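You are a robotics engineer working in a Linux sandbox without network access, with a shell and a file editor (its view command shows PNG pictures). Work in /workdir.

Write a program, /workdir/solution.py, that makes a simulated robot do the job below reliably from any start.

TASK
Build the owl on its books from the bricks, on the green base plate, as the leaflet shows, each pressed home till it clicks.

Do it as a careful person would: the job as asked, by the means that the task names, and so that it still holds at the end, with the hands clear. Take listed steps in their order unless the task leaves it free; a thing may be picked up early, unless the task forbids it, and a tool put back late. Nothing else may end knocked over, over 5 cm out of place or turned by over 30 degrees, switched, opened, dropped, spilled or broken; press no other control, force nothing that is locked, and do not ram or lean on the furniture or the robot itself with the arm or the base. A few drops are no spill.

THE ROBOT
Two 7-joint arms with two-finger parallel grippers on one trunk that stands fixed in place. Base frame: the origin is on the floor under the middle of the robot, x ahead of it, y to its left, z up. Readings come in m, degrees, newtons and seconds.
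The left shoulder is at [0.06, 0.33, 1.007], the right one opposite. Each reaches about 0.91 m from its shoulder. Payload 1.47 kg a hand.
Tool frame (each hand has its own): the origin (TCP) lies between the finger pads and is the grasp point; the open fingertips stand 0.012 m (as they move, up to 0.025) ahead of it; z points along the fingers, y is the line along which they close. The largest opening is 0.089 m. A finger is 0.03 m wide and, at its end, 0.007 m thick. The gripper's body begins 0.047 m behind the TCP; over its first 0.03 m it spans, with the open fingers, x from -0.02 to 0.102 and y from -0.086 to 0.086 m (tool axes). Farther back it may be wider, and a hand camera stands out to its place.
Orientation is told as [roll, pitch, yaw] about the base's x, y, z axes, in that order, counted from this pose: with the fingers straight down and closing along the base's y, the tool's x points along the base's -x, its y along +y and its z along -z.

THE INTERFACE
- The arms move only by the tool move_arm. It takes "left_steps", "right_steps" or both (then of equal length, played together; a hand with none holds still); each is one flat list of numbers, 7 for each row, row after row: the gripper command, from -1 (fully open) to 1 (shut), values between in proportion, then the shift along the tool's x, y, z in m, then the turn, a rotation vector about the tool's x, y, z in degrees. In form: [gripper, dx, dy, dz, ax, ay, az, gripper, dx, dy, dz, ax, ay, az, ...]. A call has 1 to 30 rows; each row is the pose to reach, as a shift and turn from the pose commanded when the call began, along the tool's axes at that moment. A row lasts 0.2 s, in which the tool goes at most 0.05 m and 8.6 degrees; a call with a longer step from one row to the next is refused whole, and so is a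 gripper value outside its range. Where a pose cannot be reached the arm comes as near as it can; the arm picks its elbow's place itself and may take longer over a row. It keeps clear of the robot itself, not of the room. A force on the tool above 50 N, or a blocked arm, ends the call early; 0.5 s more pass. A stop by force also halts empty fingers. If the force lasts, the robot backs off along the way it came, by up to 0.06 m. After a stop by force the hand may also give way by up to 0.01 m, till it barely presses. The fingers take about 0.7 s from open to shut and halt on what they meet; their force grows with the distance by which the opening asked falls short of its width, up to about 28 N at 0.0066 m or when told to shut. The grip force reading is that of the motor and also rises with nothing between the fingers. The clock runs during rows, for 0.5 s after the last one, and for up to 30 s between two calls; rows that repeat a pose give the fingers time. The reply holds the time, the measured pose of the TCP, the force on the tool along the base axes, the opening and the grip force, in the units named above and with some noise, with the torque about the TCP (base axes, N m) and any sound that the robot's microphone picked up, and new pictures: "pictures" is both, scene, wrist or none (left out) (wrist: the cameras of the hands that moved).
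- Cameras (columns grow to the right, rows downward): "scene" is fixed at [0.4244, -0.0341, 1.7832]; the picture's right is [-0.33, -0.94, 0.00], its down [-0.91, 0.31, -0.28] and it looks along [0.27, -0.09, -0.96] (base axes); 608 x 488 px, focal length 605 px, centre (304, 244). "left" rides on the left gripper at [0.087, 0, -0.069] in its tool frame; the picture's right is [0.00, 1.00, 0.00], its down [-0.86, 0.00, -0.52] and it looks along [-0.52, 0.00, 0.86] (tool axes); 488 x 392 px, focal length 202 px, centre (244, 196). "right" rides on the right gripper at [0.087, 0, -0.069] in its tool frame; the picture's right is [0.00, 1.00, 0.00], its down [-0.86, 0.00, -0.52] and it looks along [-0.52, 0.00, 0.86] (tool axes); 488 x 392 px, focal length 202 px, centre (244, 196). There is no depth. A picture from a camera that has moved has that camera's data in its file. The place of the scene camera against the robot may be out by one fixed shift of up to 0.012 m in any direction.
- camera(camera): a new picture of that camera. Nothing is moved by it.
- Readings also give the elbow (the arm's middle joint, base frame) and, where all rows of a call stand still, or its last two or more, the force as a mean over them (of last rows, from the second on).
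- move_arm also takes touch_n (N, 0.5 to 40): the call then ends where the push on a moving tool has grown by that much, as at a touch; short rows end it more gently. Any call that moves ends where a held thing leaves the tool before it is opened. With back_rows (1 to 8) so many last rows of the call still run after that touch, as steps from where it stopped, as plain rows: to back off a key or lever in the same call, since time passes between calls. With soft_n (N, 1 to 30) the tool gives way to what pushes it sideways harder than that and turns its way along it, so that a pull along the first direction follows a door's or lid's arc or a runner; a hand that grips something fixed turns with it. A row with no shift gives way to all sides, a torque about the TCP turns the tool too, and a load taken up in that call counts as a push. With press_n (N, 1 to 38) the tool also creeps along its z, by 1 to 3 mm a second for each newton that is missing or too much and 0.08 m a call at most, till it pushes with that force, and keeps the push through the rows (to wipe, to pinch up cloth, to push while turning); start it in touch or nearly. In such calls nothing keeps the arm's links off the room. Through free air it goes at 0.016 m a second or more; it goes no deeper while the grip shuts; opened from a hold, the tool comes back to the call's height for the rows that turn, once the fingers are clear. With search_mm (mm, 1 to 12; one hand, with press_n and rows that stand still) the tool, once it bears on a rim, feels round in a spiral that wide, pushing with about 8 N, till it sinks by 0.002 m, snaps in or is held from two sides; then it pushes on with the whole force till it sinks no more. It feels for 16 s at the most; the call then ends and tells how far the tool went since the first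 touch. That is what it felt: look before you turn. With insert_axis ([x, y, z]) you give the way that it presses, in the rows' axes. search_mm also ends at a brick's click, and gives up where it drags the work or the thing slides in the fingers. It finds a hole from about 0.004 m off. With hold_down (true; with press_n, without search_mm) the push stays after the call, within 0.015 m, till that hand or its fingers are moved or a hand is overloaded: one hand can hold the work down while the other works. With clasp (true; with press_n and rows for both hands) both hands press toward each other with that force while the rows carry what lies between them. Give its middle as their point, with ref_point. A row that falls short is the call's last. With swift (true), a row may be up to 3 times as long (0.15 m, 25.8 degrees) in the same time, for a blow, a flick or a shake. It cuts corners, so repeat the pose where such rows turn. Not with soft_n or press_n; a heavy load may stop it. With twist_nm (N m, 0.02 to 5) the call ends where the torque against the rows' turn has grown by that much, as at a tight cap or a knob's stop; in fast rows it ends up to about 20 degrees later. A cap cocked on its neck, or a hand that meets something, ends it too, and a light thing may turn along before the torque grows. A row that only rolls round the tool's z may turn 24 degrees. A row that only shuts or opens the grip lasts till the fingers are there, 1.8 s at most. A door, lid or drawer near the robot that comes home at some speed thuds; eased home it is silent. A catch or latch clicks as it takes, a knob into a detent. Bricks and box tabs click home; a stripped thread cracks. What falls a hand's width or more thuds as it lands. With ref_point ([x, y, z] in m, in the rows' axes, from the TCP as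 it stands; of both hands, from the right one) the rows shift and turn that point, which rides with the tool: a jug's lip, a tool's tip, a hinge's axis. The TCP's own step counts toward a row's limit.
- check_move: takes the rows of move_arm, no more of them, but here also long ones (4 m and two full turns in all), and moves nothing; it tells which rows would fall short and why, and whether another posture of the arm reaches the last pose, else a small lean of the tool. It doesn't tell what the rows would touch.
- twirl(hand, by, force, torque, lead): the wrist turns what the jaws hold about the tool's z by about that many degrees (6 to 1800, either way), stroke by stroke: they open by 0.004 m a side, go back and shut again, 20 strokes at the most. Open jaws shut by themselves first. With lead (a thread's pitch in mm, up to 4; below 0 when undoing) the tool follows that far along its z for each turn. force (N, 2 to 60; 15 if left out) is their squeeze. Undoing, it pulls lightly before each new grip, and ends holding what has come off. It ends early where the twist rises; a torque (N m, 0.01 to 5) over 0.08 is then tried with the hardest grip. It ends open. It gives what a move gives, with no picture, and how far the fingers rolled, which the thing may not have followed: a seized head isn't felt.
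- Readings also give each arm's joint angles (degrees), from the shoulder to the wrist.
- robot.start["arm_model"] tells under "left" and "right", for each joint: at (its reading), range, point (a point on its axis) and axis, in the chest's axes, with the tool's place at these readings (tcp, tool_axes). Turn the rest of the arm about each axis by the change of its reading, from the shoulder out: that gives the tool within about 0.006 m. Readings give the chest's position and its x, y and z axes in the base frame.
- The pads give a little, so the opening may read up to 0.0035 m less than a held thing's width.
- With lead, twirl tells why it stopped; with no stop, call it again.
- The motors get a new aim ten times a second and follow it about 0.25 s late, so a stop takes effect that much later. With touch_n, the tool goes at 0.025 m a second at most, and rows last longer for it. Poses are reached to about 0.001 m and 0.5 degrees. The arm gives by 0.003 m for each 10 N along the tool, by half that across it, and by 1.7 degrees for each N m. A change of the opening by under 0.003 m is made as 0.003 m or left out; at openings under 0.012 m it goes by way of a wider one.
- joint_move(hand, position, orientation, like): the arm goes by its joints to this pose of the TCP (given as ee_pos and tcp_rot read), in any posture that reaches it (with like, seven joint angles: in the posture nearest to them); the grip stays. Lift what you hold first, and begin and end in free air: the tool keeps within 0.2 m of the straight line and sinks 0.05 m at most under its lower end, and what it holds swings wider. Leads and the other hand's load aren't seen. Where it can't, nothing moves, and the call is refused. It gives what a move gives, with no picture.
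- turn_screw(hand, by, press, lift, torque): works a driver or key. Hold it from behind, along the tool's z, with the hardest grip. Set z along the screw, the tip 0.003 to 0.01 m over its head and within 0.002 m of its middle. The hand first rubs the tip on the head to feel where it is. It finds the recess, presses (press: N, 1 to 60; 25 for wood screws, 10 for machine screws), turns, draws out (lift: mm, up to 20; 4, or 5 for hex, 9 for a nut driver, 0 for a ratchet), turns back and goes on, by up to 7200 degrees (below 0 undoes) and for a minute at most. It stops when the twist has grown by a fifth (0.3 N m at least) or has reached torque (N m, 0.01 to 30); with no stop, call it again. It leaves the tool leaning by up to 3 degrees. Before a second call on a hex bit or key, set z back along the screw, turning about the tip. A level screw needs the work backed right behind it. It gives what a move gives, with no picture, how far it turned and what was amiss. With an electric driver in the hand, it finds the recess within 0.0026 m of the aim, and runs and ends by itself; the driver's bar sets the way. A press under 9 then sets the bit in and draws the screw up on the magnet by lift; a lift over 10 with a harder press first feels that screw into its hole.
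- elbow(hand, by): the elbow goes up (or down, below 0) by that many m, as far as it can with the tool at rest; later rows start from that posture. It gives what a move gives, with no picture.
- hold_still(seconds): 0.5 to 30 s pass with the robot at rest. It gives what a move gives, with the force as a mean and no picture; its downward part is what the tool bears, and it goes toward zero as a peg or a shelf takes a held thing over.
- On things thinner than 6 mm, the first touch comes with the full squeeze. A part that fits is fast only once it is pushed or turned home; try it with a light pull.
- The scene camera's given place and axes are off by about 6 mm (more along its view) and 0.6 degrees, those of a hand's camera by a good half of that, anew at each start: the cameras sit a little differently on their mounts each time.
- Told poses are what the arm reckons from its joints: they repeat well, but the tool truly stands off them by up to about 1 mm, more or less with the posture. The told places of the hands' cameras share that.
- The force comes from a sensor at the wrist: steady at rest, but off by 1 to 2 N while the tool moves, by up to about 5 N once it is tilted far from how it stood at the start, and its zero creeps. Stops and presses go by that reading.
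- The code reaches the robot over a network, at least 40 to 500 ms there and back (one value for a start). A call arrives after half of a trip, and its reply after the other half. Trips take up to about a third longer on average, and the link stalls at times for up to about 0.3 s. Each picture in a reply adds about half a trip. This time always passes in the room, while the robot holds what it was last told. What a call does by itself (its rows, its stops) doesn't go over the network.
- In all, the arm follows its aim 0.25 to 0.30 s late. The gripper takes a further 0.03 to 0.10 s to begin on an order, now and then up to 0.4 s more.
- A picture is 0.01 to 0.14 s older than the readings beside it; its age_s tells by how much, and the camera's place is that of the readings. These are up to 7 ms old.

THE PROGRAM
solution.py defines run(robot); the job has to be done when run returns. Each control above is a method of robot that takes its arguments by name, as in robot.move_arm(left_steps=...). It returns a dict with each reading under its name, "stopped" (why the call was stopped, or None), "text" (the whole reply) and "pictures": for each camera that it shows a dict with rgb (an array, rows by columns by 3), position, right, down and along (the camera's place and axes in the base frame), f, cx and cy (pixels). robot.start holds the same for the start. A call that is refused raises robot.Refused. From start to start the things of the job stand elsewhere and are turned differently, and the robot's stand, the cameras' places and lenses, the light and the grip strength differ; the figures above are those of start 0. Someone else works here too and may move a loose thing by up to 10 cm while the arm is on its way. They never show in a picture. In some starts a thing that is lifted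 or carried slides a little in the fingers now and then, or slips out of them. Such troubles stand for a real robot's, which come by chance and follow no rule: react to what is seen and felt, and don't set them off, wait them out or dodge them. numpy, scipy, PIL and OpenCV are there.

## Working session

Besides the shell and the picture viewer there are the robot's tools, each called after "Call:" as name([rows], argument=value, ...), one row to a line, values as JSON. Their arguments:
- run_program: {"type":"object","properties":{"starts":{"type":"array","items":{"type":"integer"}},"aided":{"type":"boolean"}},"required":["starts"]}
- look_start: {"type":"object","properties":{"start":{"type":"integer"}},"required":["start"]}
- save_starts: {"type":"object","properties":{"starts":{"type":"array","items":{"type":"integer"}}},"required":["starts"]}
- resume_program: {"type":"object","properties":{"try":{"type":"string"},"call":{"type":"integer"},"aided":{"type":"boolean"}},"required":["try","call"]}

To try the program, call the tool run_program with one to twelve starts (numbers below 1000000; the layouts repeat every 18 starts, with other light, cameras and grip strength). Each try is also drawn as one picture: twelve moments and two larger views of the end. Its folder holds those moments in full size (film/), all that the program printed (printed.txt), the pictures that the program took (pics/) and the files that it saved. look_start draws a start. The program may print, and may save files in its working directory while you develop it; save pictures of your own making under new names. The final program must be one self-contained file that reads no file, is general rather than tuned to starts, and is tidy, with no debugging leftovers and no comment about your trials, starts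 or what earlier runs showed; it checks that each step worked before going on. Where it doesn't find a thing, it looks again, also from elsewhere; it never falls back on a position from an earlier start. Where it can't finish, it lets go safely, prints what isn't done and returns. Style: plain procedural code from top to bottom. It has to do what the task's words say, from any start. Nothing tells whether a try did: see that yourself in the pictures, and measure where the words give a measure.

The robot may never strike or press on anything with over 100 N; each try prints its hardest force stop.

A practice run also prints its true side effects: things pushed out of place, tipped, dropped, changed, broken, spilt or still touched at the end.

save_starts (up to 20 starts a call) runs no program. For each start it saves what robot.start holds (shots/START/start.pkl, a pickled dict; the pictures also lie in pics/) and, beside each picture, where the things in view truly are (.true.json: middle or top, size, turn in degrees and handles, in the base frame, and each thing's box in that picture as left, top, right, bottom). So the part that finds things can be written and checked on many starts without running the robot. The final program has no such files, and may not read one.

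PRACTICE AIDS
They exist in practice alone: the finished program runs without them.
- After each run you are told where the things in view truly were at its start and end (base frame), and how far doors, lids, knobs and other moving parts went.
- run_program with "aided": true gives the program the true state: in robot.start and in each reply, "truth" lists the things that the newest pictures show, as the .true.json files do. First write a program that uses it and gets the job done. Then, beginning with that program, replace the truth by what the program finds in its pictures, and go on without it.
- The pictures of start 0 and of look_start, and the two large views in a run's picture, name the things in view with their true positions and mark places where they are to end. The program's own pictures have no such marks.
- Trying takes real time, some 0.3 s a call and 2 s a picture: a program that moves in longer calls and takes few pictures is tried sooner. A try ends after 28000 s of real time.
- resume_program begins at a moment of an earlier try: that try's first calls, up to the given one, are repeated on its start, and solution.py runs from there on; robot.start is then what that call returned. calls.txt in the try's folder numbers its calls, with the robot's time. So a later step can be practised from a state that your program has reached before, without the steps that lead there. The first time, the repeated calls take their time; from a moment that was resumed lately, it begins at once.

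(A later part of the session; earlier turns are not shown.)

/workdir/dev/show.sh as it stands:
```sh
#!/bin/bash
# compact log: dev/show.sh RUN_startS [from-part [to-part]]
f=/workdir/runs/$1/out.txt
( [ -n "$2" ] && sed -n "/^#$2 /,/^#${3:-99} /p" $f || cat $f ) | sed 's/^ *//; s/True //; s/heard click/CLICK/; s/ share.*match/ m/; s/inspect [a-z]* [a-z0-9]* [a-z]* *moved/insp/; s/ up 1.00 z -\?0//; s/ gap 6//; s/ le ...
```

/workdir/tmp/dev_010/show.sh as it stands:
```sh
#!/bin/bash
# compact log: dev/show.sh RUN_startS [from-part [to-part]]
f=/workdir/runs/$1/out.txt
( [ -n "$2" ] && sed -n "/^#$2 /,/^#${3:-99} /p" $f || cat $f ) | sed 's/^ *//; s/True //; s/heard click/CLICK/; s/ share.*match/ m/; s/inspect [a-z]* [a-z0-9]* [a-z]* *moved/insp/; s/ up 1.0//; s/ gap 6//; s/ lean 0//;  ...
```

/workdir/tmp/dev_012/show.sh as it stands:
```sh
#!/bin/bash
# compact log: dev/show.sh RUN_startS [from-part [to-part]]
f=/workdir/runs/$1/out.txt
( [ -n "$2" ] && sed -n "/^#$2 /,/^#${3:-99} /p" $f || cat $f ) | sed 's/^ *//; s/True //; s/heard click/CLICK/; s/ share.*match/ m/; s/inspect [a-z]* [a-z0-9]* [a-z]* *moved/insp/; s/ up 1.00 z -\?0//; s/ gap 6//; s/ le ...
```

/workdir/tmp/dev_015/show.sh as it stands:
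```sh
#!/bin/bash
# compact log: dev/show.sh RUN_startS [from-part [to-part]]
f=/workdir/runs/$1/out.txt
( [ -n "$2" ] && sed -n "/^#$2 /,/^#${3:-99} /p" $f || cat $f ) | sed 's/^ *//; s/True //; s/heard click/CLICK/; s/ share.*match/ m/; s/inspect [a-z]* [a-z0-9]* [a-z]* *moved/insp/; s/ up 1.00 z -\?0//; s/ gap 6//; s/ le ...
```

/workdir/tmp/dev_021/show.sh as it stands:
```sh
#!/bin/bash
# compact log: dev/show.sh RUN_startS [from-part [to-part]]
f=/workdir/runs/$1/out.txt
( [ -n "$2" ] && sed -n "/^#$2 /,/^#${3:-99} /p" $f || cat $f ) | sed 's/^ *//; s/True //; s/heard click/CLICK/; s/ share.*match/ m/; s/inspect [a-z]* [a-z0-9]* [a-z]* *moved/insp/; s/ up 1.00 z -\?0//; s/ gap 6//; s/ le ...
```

```bash
cd /workdir && ls dev && dev/show.sh 021_start121 1 3
```

```text
build.sh
build_exp.py
collect.py
exp1.py
exp2.py
hook.py
lib0.py
mont.py
p1_model.py
p2_fit.py
p3_arm.py
p4_see.py
p5_find.py
p6_plan.py
p7_act.py
resume.py
show.sh
stat.py
sub.py
util.py

#1 blue 2x3 brick call 52 t 447 | MOVE_ASIDE 0 | pic 11 | insp 1.5 m 0.41 right tw 27 w 31 cost 1.4/1.5 at [0.516, -0.411] | take 31.7 [-0. 0.1 -0. ] -0.2 | pic 12 | hold 0.344 [0. 0.1 0. ] [-0. 0. 0.] | sight 0.317 0.975 [-0.3 0.1 0. 0. 0. 0.4] | push 4 [-2. 0.3 4.4] [ 0.1 -0.1 2.9] 4 | push 12.925  2.6 11 | CLICK | push 18.8  -0.0 17 | 
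#2 red 2x4 brick call 73 t 628 | pic 13 | inspect red 2x4 brick None None | pic 14 | insp 1.4 m 0.40 left tw 89 w 31 cost 0.6/0.9 at [0.501, 0.38] | take 31.7 [-0. 0. 0.] 0.0 | pic 15 | hold 0.3 [-0.2 0.4 -0.3] [-0. -0. 0.] | sight 0.393 1.0 [-0.2 -1.1 0. 0. 0. -0. ] | push 4 [-0.6 -0.3 3.2] [-0. -0.6 3.3] 5 | push 13.2  3.2 12 | push 19.2  2.8 18 | push 24.0  0.3 23 | push 24.0  -0.1 22 | heard pop in ease_off push | TOP PRESS red 2x4 brick 2 | CLICK | push 11.4  -0.2 12 | push 19.0  -0.3 18 | push 24.7  -0.4 24 | push 30.4  -0.4 31 | push 38.0  -0.5 38 | push 38.0  -0.5 37 | TOP PRESS red 2x4 brick 1 | push 11.4  -0.2 11 | push 19.0  -0.2 18 | push 24.7  -0.3 25 | push 30.4  -0.3 31 | push 38.0  -0.3 38 | push 38.0  -0.3 38 | TOP PRESS blue 2x3 brick 1 | TOP PRESS blue 2x3 brick 1 | TOP PRESS red 2x4 brick 1 | push 11.4  -0.0 10 | push 19.0  -0.1 18 | push 24.7  -0.1 24 | push 30.4  -0.1 29 | push 38.0  -0.2 38 | push 38.0  -0.2 39 | TOP PRESS blue 2x3 brick 1 | TOP PRESS blue 2x3 brick 1 | 
#3 brown 2x2 plate UNCLICKED call 150 t 1453 | 
```

```bash
cd /workdir && grep -B12 -A8 STOP runs/021_start113/out.txt | cut -c1-260
```

```text
take True 31.5 [ 0. 0.2 -0. ] 0.1
pic 48 call 426
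hold 0.188 [-0.3 -0.1 -0.3] [-0. -0. -0.1]
sight True 0.348 0.993 [0.9 0.5 0. 0. 0. 0.6]
push 4 [-2.3 0.3 4.5] [-0.4 -0.5 3. ] 4
push 9.625  2.9 10
heard click
push 14.0  0.3 14
#17 brown 2x4 plate call 438 t 2844
jm
pic 49 call 442
inspect brown 2x4 plate moved 0.7 up 1.00 z 0 share 0.74 match 0.48 left lean 0 tw 40 w 31 gap 6 cost 0.6/2.7 seats True at [0.519, 0.364]
STOP stopped in row 1 (left hand): the force on the tool passed its limit at 50 N (the readings are from after the stop); the commanded pose is now the mea
take True 31.5 [ 0. -0.9 -0.2] 0.4
pic 50 call 450
hold 0.311 [0.7 0.3 0.7] [-0. -0. -0.]
sight True 0.416 1.0 [-0.1 1.1 -0. 0. 0. -0.8]
push 4 [ 0.4 -0.4 3.5] [0.2 0. 3.2] 4
push 13.2  2.8 12
push 19.2  2.5 18
heard click
```

```bash
cd /workdir && cat dev/p7_act.py
```

```text
# ---------------------------------------------------------------- looking around

class Unfinished(Exception):
    """The job can't go on."""


def view_pose(job, hand, point, away, swing=0, load=()):
    """A safe pose from which the hand's camera sees the point at about this distance, ahead of the fingers."""
    for lean in range(12, 49, 6):
        axes = tool_axes(direction(point - SHOULDER[hand]) + swing, lean)
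        tool = frame(point - axes @ (CAMERA_ON_TOOL + away * np.array([-0.24, 0, 0.97])), axes)
        bulk = np.vstack([hand_points(FULL_OPENING), np.reshape(load, (-1, 3))])
        tool = shift(z=max(lift_needed(job, apply(tool, bulk)), 0)) @ tool
        if stretch(hand, tool) < LONGEST_STRETCH:
            break
    return tool


def nearer_hand(point):
    return HANDS[int(point[1] < 0)]


def open_wide(job, hand):
    """Has the fingers open during the next move."""
    job.opening[hand] = FULL_OPENING


def overviews(job):
    """Views of the whole table: the scene camera's, then the hands' from high up."""
    yield make_view(snapshot(job, "scene"))
    for hand, y in product(HANDS, (0.15, -0.1)):
        go_to(job, hand, frame([0.45, y * SIDE[hand], 1.1], tool_axes(-15 * SIDE[hand], 35)))
        yield look(job, hand)


def find_workplace(job):
    """Finds the tray and the base plate roughly."""
    for hand in HANDS:
        park(job, hand)
    for view in overviews(job):
        for patch in green_patches(view, TABLE_HEIGHT)[:3]:
            tray, share = find_tray([view], frame(patch[:3, 3]), 0.13, range(-45, 46), 0.003)
            if share > 0.25:
                job.tray, job.base, job.last_seen = tray, patch, patch[:3, 3]
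                return
    raise Unfinished("the tray with the base plate wasn't found")


def survey(job):
    """Has both hands look the tray over, to set their cameras right and to find base plate, rim and parts."""
    views = []
    for hand in HANDS:
        shots = []
        for point, away in [(job.base[:3, 3], 0.24)] + [(apply(job.tray, [x, y * SIDE[hand], 0]), 0.28) for x, y in VIEWPOINTS]:
            go_to(job, hand, view_pose(job, hand, point, away))
            shots.append((snapshot(job, hand), tool_pose(job, hand)))
        job.correction[hand] = shift(*np.median([camera_correction(*shot) for shot in shots], axis=0))
        views.append([hand_view(picture, job.correction[hand], tool, FULL_OPENING) for picture, tool in shots])
    views = [view for pair in zip(*views) for view in pair]
    heights = [job.base[2, 3] for view in views[:2] if search_base(job, view)]
    if not heights:
        find_base_again(job, nearer_hand(job.base[:3, 3]))
    job.tray[2, 3] = job.base[2, 3] = np.mean(heights or job.base[2, 3])
    job.level_known = True
    job.base = job.base @ turn(z=180 * (job.base[0, 1] < 0))
    job.tray, _ = find_tray(views, job.tray, 0.048, np.arange(-2.4, 2.5, 0.2), 0.0015)
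    for view in views:
        scan(job, view, view["camera"][:3, 3], 0.28)


def feel_tray(job):
    """Has each hand touch the tray near the base plate, for its exact height."""
    heights = {}
    for hand in HANDS[::-1]:
        for spot in free_spots(job, hand, job.base)[:60:20]:
            job.opening[hand] = 0.02
            above = frame(spot + (tip_length(0.02) + 0.028) * UP, tool_axes(direction(spot - SHOULDER[hand])))
            met = go_to(job, hand, above) and feel_down(job, hand, 0.034, 2)
            height = tool_pose(job, hand)[2, 3] - tip_length(job.readings[hand + "_width"])
            if met and abs(height - spot[2]) < 0.004:
                heights[hand] = height
                break
    if heights:
        job.tray[2, 3] = job.base[2, 3] = np.mean(list(heights.values()))
        job.height_error.update({hand: job.tray[2, 3] - height for hand, height in heights.items()})


def find_base_again(job, hand, load=()):
    for away, swing in ((0.26, 0), (0.3, 50), (0.3, -50), (0.38, 0)):
        go_to(job, hand, view_pose(job, hand, job.base[:3, 3], away, swing, load), load)
        if search_base(job, look(job, hand)):
            return
    raise Unfinished("the base plate wasn't found")


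def spare_parts(job, kind):
    """The loose parts of a kind, those near the owl first."""
    return sorted((part for part in job.loose if part["kind"] == kind), key=lambda part: apart(part["pose"], job.base))


def look_for(job, kind, count):
    """Looks around, from where such a part was last seen outward, till so many of this kind have turned up."""
    job.lost.add(kind)
    near = job.last_seen
    points = [apply(job.tray, [x, y * side, 0]) for x, y in VIEWPOINTS + ((-0.05, 0.05), (0.05, 0.48)) for side in (1, -1)]
    points.sort(key=lambda point: np.linalg.norm(point - near))
    similar = sorted((part for part in job.loose if kind in part["votes"] and part["kind"] != kind),
                     key=lambda part: part["votes"][kind] / max(part["votes"].values()), reverse=True)
    stops = [(near, 0.24, swing) for swing in (0, 70, -70)] + [(part["pose"][:3, 3], 0.17, 0) for part in similar[:2]]
    for point, away, swing in stops + [(point, 0.25, swing) for swing in (35, -35) for point in points]:
        hand = nearer_hand(point)
        open_wide(job, hand)
        go_to(job, hand, view_pose(job, hand, np.append(point[:2], job.tray[2, 3]), away, swing))
        view = look(job, hand)
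        scan(job, view, view["camera"][:3, 3], 0.28)
        if len(spare_parts(job, kind)) >= count:
            return
    if not spare_parts(job, kind):
        raise Unfinished(f"no {kind} was found")


# ---------------------------------------------------------------- handling parts

def seen_again(job, hand, tool, part):
    """Looks for a known part from this pose of the hand; returns it as it lies now, or None."""
    open_wide(job, hand)
    go_to(job, hand, tool)
    view = look(job, hand)
    for new in scan(job, view, middle_of(part["kind"], part["pose"]), 0.085):
        if distance(new, part) < 0.025:
            return new if new["kind"] == part["kind"] else None
    new = dict(part, **fitted(view, clues_in(view), part["kind"], part["pose"], [5, 5, 1, 3, 3, 10]))
    if is_level(part["pose"]) or not believable(job, new):
        return None
    job.loose = [new] + [known for known in job.loose if known is not part]
    return new


def inspect(job, part, planner):
    """Looks at a part from close by; returns it as it lies now and the planner's plan for it, if there is one.

    A part that lies flat is looked at from just over its grasp, any other from straight above.
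    """
    plan = planner(part) if lies_flat(job, part["pose"]) else None
    if plan:
        tool = plan["poses"][0] @ inverse(plan["hold"])
        room = clearance(job, shift(z=0.03) @ tool, {"width": FULL_OPENING, "gap": 0.0}, obstacles(job, part["pose"]))
        lift = 0.03 if room > 0.004 else lift_needed(job, apply(tool, hand_points(FULL_OPENING)))
        part = seen_again(job, plan["hand"], shift(z=lift) @ tool, part)
    if part and not (plan and lies_flat(job, part["pose"]) and not doubtful(job, part)):
        middle = middle_of(part["kind"], part["pose"])
        part = seen_again(job, nearer_hand(middle), view_pose(job, nearer_hand(middle), middle, 0.16), part)
    return part, part and planner(part)


def holds(job, plan):
    return abs(job.readings[plan["hand"] + "_width"] - plan["width"]) < 0.003


def let_go(job, plan):
    set_opening(job, plan["hand"], max(plan["width"], job.readings[plan["hand"] + "_width"]) + 2 * plan["gap"])
    job.held = None
    rise(job, plan["hand"], 0.04)


def take_hold(job, kind, plan):
    """Closes the fingers on the part; tells whether they hold it. For a plate they first feel for the ground."""
    hand, tool = plan["hand"], plan["poses"][0] @ inverse(plan["hold"])
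    opening = plan["width"] + 2 * plan["gap"]
    above = shift(z=0.028) @ tool
    job.opening[hand] = opening
    if apart(tool_pose(job, hand), above) > 0.02 or np.linalg.norm(turn_of(inverse(above) @ tool_pose(job, hand))) > 12:
        if not go_to(job, hand, above):
            return False
    glide(job, hand, above)
    settle(job, hand, above)
    growth = (tip_length(plan["width"]) - tip_length(opening)) * -tool[2, 2]
    on_ground = KINDS[kind][4] == PLATE and lies_flat(job, plan["poses"][0])
    if on_ground:
        met = feel_down(job, hand, 0.028 + growth + 0.005)
        landed = tool_pose(job, hand)[2, 3] + growth + (0.0004 if plan["by_studs"] else TIP_ROOM) - tool[2, 3]
        tool = shift(z=landed) @ tool
        arrived = met and abs(landed) < 0.003
    else:
        if feel_down(job, hand, 0.028, 4):
            rise(job, hand, growth + TIP_ROOM)
        arrived = tool_pose(job, hand)[2, 3] - tool[2, 3] < (0.003 if plan["seats"] else 0.01)
    if arrived:
        settle(job, hand, tool, 2 * on_ground)
        set_opening(job, hand, 0.0)
    if not (arrived and holds(job, plan)):
        let_go(job, plan)
        return False
    error = (inverse(tool_pose(job, hand)) @ tool)[:3, 3]
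    plan["hold"] = shift(error[0], 0, error[2]) @ plan["hold"]
    return True


def load_of(kind, plan):
    return apply(plan["hold"], model_of(kind)["outline"])


def check_hold(job, view, kind, plan):
    """Measures how the part sits in the fingers and notes it in the plan; tells whether it still sits level.

    A slide along the line of sight hardly shows, so a clear slide is taken to have gone straight down.
    """
    tool, pose = view["tool"], view["tool"] @ plan["hold"]
    middle = middle_of(kind, pose)
    sight = (middle - view["camera"][:3, 3]) @ tool[:3, :3]
    pivot = frame(middle, tool[:3, :3]) @ turn(y=direction(sight[::-2]))
    clues = clues_in(view)
    guesses = {}
    for angle in range(-30, 31, 6):
        tipped = pivot @ turn(y=angle) @ inverse(pivot) @ pose
        score, _, place = agreement(view, clues, kind, tipped, 18)
        guesses[angle] = score * (1 - abs(angle) / 200), shift(*pivot[:3, 0] * (pivot[:3, 0] @ (place - middle))) @ tipped
    readings = []
    for start, tipping, doubt in ((pose, 0, 0), (guesses[0][1], 0, 0.03), (max(guesses.values(), key=lambda guess: guess[0])[1], 4, 0.06)):
        motion, match = fit(view, [(model_of(kind), start)], pivot, [3, 0.4, 0, 0, tipping, 0], rounds=8)
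        level = np.linalg.norm(turn_of(inverse(pose) @ motion @ start)) < (12 if is_tiny(kind) else 6)
        if level != bool(tipping):
            readings.append((match - doubt, level, motion @ start))
    _, level, seen = max(readings, key=lambda reading: reading[0])
    if KINDS[kind][1:3] == ("round", 2):
        seen = fit(view, [(model_of(kind), seen)], seen, [0, 0, 0, 0, 0, 5])[0] @ seen
    slid = pivot[:3, 0] @ (middle_of(kind, seen) - middle)
    if abs(slid) > CLEAR_SLIDE:
        seen = shift(*slid * (UP / pivot[2, 0] - pivot[:3, 0])) @ seen
        plan["unsure along"] = pivot[:3, 2] / pivot[2, 2]
    plan["hold"] = inverse(tool) @ seen
    return level


def set_down(job, plan, pose):
    """Lowers the held part to pose till it rests, and lets go."""
    hand = plan["hand"]
    feel_down(job, hand, tool_pose(job, hand)[2, 3] - (pose @ inverse(plan["hold"]))[2, 3] + 0.006)
    let_go(job, plan)


def carry_aside(job, kind, plan, pose):
    """Carries the held part to pose on the tray and leaves it there."""
    if holds(job, plan):
        go_to(job, plan["hand"], shift(z=0.03) @ pose @ inverse(plan["hold"]), load_of(kind, plan))
    if holds(job, plan):
        set_down(job, plan, pose)
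        job.loose.append({"kind": kind, "pose": pose, "votes": {kind: 0.5}})
    else:
        note_loss(job, kind, plan["hand"])


def note_loss(job, kind, hand):
    job.lost.add(kind)
    job.held, job.last_seen = None, tool_pose(job, hand)[:3, 3]
    open_wide(job, hand)


def fetch(job, part, planner):
    """Picks a part up as the planner has it; returns the plan, or None if the hand stays empty."""
    job.last_seen = part["pose"][:3, 3]
    part, plan = inspect(job, part, planner)
    if plan is None:
        return None
    if not take_hold(job, part["kind"], plan):
        job.misses.append(plan["poses"][0] @ inverse(plan["hold"]))
        job.lost.add(part["kind"])
        return None
    job.held, job.misses = (part["kind"], plan), []
    job.loose = [known for known in job.loose if known is not part]
    return plan


def sight_seat(job, view, kind, seat, plan, least_match):
    """Measures where the owl stands, by the parts around the seat; tells whether it is about where it was."""
    view = without(view, [(model_of(kind), view["tool"] @ plan["hold"])])
    earlier = job.base
    motion, match = fit(view, owl_items(job, view, seat[2, 3] - 0.03), job.base @ seat, [3, 3, 0, 0, 0, 2], 8)
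    job.base = motion @ job.base
    if match > least_match and green_overlap(job, view) > 0.75:
        return True
    job.base = earlier
    return False


def studs_under(job, kind, seat):
    """The places of the studs that go into a part on its seat."""
    studs = np.vstack([apply(pose, model_of(name)["studs"]) for name, pose in standing_parts(job)])
    return studs[np.all(np.abs(apply(inverse(seat), studs)) < np.append(half_size(kind), MM), axis=1)]


def land(job, kind, seat, plan, goal):
    """Lowers the held part onto the studs, a little away from its neighbour; tells whether it came down to them."""
    hand = plan["hand"]
    beside = [pose[0, 3] for name, pose in job.built
              if abs(pose[2, 3] - seat[2, 3]) < MM and abs(pose[0, 3] - seat[0, 3]) < (half_size(name) + half_size(kind))[0] + MM]
    away = job.base[:3, 0] * (np.sign(seat[0, 3] - beside[0]) if beside else 0)
    target = goal @ inverse(plan["hold"])
    for margin in (0.0025, 0.0055):
        high, low = (shift(*margin * away + height * UP) @ target for height in (0.028, 0.009))
        glide(job, hand, high)
        if not glide(job, hand, low, 0.005, touch_n=3):
            settle(job, hand, low)
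            met = feel_down(job, hand, 0.012, 2)
            excess = tool_pose(job, hand)[2, 3] - target[2, 3] - 0.0038
            if met and abs(excess) < 0.005 and holds(job, plan):
                plan["hold"] = inverse(target) @ shift(*-excess * plan.pop("unsure along", np.zeros(3))) @ goal
                return True
        rise(job, hand, high[2, 3] - tool_pose(job, hand)[2, 3])
    return False


def press_in(job, hand, target, radius, limit):
    """Stirs the held part lightly till the studs catch it, then pushes ever harder; tells whether it went down."""
    start = tool_pose(job, hand)
    way = complex(*(target - start)[:2, 3])
    rows = np.arange(1, 26)
    stir = way * np.minimum(rows / 4, 1) + radius * np.sin(np.pi * rows / 25) * np.exp(2j * np.pi * rows / 7)
    push(job, hand, min(limit / 3, 4), [shift(point.real, point.imag) @ start for point in stir])
    for share in (0.55, 0.8, 1.0, 1.0):
        if (tool_pose(job, hand) - target)[2, 3] > (-0.002 if job.unclicked else NEARLY_HOME):
            push(job, hand, share * limit, [tool_pose(job, hand)] * 6, soft_n=1)
    down = (tool_pose(job, hand) - target)[2, 3] < NEARLY_HOME
    ease_off(job, hand)
    return down or not job.unclicked


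def work_in(job, hand, target, studs):
    """Presses the landed part in, with a wider stir if need be; tells whether the studs have it.

    A part with many studs may need a harder push than the grip passes on; it gets that from above afterwards.
    """
    for radius, per_stud in ((0.002, 3), (0.003, 3.5)):
        if press_in(job, hand, target, radius, min(5.5 + per_stud * studs, 24)):
            return True
    return studs >= 4 and (tool_pose(job, hand) - target)[2, 3] < 0.0026


def ease_off(job, hand):
    """Lets the push down in steps, so that the hand doesn't spring back and pull."""
    for force in np.arange(min(job.readings[hand + "_ft_force"][2], 30) - 4, 3.5, -4):
        push(job, hand, force, [tool_pose(job, hand)] * 3, soft_n=1)
    push(job, hand, 2.5, [tool_pose(job, hand)] * 6, soft_n=1)


def put_aside(job, kind, plan):
    """Leaves the held part on a free spot of the tray, or else where it came from."""
    hand, origin = plan["hand"], plan["poses"][0]
    spots = free_spots(job, hand, tool_pose(job, hand))
    pose = plan_put_down(job, kind, hand, plan, lean_of(origin @ inverse(plan["hold"])), spots)
    carry_aside(job, kind, plan, origin if pose is None else pose)


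def hover(job, kind, seat, plan, aim):
    """Carries the held part to just above its seat and measures both; tells whether all is ready for landing."""
    hand = plan["hand"]
    for least_match in (0.15, 0.08, 0.08):
        above = shift(z=0.03) @ job.base @ aim @ inverse(plan["hold"])
        back = shift(*-0.03 * tool_axes(heading_of(above))[:, 0]) @ above
        if not (go_to(job, hand, back if reaches(hand, back) else above, load_of(kind, plan)) and holds(job, plan)):
            return False
        view = look(job, hand)
        if not check_hold(job, view, kind, plan):
            return False
        if sight_seat(job, view, kind, seat, plan, least_match):
            return True
        find_base_again(job, hand, load_of(kind, plan))
    raise Unfinished("the owl doesn't look as it should")


def seat_part(job, kind, seat, plan):
    """Carries the held part to its seat, presses it in and lets go; tells whether it was left there.

    Where the studs don't catch it, all is measured afresh and the aim is shifted a little.
    """
    hand = plan["hand"]
    aim = inverse(job.base) @ plan["poses"][1]
    for offset in [np.zeros(3), *ring(0.0012, 3)]:
        if not hover(job, kind, seat, plan, aim):
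            break
        job.unclicked += 1
        goal = shift(*offset) @ job.base @ aim
        landed = land(job, kind, seat, plan, goal)
        target = goal @ inverse(plan["hold"])
        if landed and work_in(job, hand, target, len(studs_under(job, kind, seat))):
            job.base = shift(*(tool_pose(job, hand) - target)[:2, 3] + offset[:2]) @ job.base
            let_go(job, plan)
            return True
        job.unclicked = max(job.unclicked - 1, 0)
        if not landed:
            break
        rise(job, hand, 0.025)
    put_aside(job, kind, plan)
    return False


def press_from_above(job, kind, seat, inmost=False):
    """Presses with the shut fingers on a part's studs, those over the studs that bear it, till all has clicked.

    With inmost it takes only those next to the owl's middle. It stops if the owl gives way.
    Returns how far the part then stands above its seat; that is infinite if the fingers didn't get at it.
    """
    bearing = studs_under(job, kind, seat)[:, :2]
    studs = np.array([stud for stud in apply(seat, model_of(kind)["studs"])
                      if np.linalg.norm(bearing - stud[:2], axis=1).min() < MM])
    if inmost:
        studs = studs[np.abs(studs[:, 0]) < np.abs(studs[:, 0]).min() + MM]
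    spot = job.base @ frame(studs.mean(axis=0) + (STUD_HEIGHT + MM) * UP)
    plan = plan_press(job, spot)
    if plan is None:
        return np.inf
    hand, home, height = plan["hand"], shift(z=-MM) @ spot @ inverse(plan["hold"]), np.inf
    job.opening[hand] = 0.0
    if go_to(job, hand, shift(z=0.016) @ home) and feel_down(job, hand, 0.019, 2):
        first, unclicked = tool_pose(job, hand), job.unclicked
        height = first[2, 3] - home[2, 3]
        for number, force in enumerate(np.interp(len(bearing), (1, 2, 6), (10, 20, 38)) * np.array([0.3, 0.5, 0.65, 0.8, 1, 1])):
            wanted = (job.unclicked or number == 0) and (height > NEARLY_HOME or force < 20 or len(bearing) > 4)
            steady = -0.0012 < height < 0.0065 and apart(tool_pose(job, hand), first) < 0.003 and job.unclicked <= unclicked
            if wanted and steady:
                push(job, hand, force, [tool_pose(job, hand)] * 7, soft_n=1)
                height = tool_pose(job, hand)[2, 3] - home[2, 3]
        ease_off(job, hand)
    rise(job, hand, 0.03)
    return height


def press_wing(job, seat):
    """Presses on the slanted face of a slope whose studs are covered, toward the studs that bear the wing."""
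    pose = job.base @ seat
    plan = plan_wing_press(job, pose)
    if plan is None:
        return
    hand, way = plan["hand"], (pose @ turn(y=22))[:3, :3] @ -UP
    job.opening[hand] = 0.0
    if go_to(job, hand, shift(z=0.012) @ pose @ inverse(plan["hold"])) and feel_down(job, hand, 0.022, 1.5):
        first = tool_pose(job, hand)
        for force in (3, 5, 7, 9, 11, 13):
            if job.unclicked and apart(tool_pose(job, hand), first) < 0.003:
                push(job, hand, force, [tool_pose(job, hand)] * 3, way, soft_n=1)
        glide(job, hand, shift(*-0.008 * way) @ tool_pose(job, hand), 0.002)
    rise(job, hand, 0.03)


def press_home(job):
    """Presses on the newest parts and the wings till all has clicked; tells whether the very newest is down on its seat."""
    if job.unclicked and press_from_above(job, *job.built[-1]) > NEARLY_HOME and job.unclicked:
        return False
    wings = [(kind, seat) for kind, seat in job.built[:-3] if kind == "brown slope"]
    for kind, seat in (job.built[:-4:-1] + wings) * 2:
        if job.unclicked and press_from_above(job, kind, seat, inmost=True) == np.inf and kind == "brown slope":
            press_wing(job, seat)
    return True


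def take_back(job, plan):
    """Takes the newest part, which only rests on the studs, off the owl again."""
    kind, seat = job.built.pop()
    job.unclicked -= 1
    plan["poses"][0] = shift(z=STUD_HEIGHT) @ frame((job.base @ seat)[:3, 3], plan["poses"][1][:3, :3])
    take_hold(job, kind, plan)
    put_aside(job, kind, plan)


def press_last_three(job):
    """Gives the newest parts one more press, where no later part will bear down on them."""
    for kind, seat in job.built[-3:]:
        press_from_above(job, kind, seat)
    press_home(job)


def add_part(job, kind, seat):
    """Finds a part of this kind and builds it in, trying again in other ways where a step fails."""
    job.lost.intersection_update(kinds_to_come(job))
    for attempt in range(14):
        if job.built and apart(job.site, job.base) > 0.025:
            arrange_site(job)
        count = kinds_to_come(job).count(kind) if kind in job.lost else 1
        if len(spare_parts(job, kind)) < count:
            look_for(job, kind, count)
        part = spare_parts(job, kind)[0]
        plan = fetch(job, part, lambda seen: plan_move(job, seen, seat, attempt > 4))
        if plan is None and attempt > 2:
            neighbours = [known for known in job.loose if 0.02 < distance(known, part) < 0.08]
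            move_aside(job, sorted(neighbours, key=lambda known: distance(known, part))[:1])
        elif plan and not plan["seats"]:
            carry_aside(job, kind, plan, plan["poses"][1])
        elif plan and seat_part(job, kind, seat, plan):
            job.built.append((kind, seat))
            if press_home(job):
                return
            take_back(job, plan)
    raise Unfinished(f"the {kind} couldn't be brought to its seat")


def move_aside(job, parts):
    for part in parts:
        plan = fetch(job, known_as(job, part) or part, lambda seen: plan_shuffle(job, seen))
        if plan:
            carry_aside(job, part["kind"], plan, plan["poses"][1])


def arrange_site(job):
    """Draws the base plate into the reach of both arms, and clears away parts that the owl would hem in."""
    site = best_site(job)
    if site is not job.base:
        job.base_way = line(job.base, site, 0.02)
        move_aside(job, in_the_way(job, job.base_way))
        job.base_way = []
        draw_base(job, site)
    move_aside(job, [part for part in job.loose if gets_hemmed_in(job, part)])
    job.site = job.base


def draw_base(job, site):
    kind, seat = job.built[-1]
    hand = nearer_hand(job.base[:3, 3])
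    open_wide(job, hand)
    find_base_again(job, hand)
    plan = plan_base_move(job, site)
    if plan and take_hold(job, kind, plan):
        hand = plan["hand"]
        rise(job, hand, 0.002)
        glide(job, hand, shift(z=0.002) @ plan["poses"][1] @ inverse(plan["hold"]), 0.005, touch_n=8)
        job.base = shift(*(tool_pose(job, hand) @ plan["hold"] - plan["poses"][1])[:2, 3]) @ site
        set_down(job, plan, job.base @ seat)
        open_wide(job, hand)
        find_base_again(job, hand)


def run(robot):
    job = SimpleNamespace(
        robot=robot, readings=robot.start, working=None, held=None, misses=[],
        opening=dict.fromkeys(HANDS, FULL_OPENING), correction=dict.fromkeys(HANDS, np.eye(4)),
        height_error=dict.fromkeys(HANDS, 0.0), tray=shift(1.5, 0, TABLE_HEIGHT), level_known=False,
        base=None, site=np.eye(4), base_way=[], built=[], unclicked=0, loose=[], lost=set(), last_seen=None)
    try:
        find_workplace(job)
        survey(job)
        feel_tray(job)
        for kind, seat in leaflet_seats():
            add_part(job, kind, seat)
            if kind in ("brown slope", "brown round brick") and job.built[-2][0] == kind:
                press_last_three(job)
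        park(job, job.working)
        press_home(job)
        print("Not finished: all parts are on, but not every click was heard." if job.unclicked else "The owl is built.")
    except (Unfinished, robot.Refused) as trouble:
        print(f"Not finished: {trouble}. Still to go on: {', '.join(kinds_to_come(job))}.")
        if job.held:
            put_aside(job, *job.held)
    for hand in HANDS:
        park(job, hand)
```

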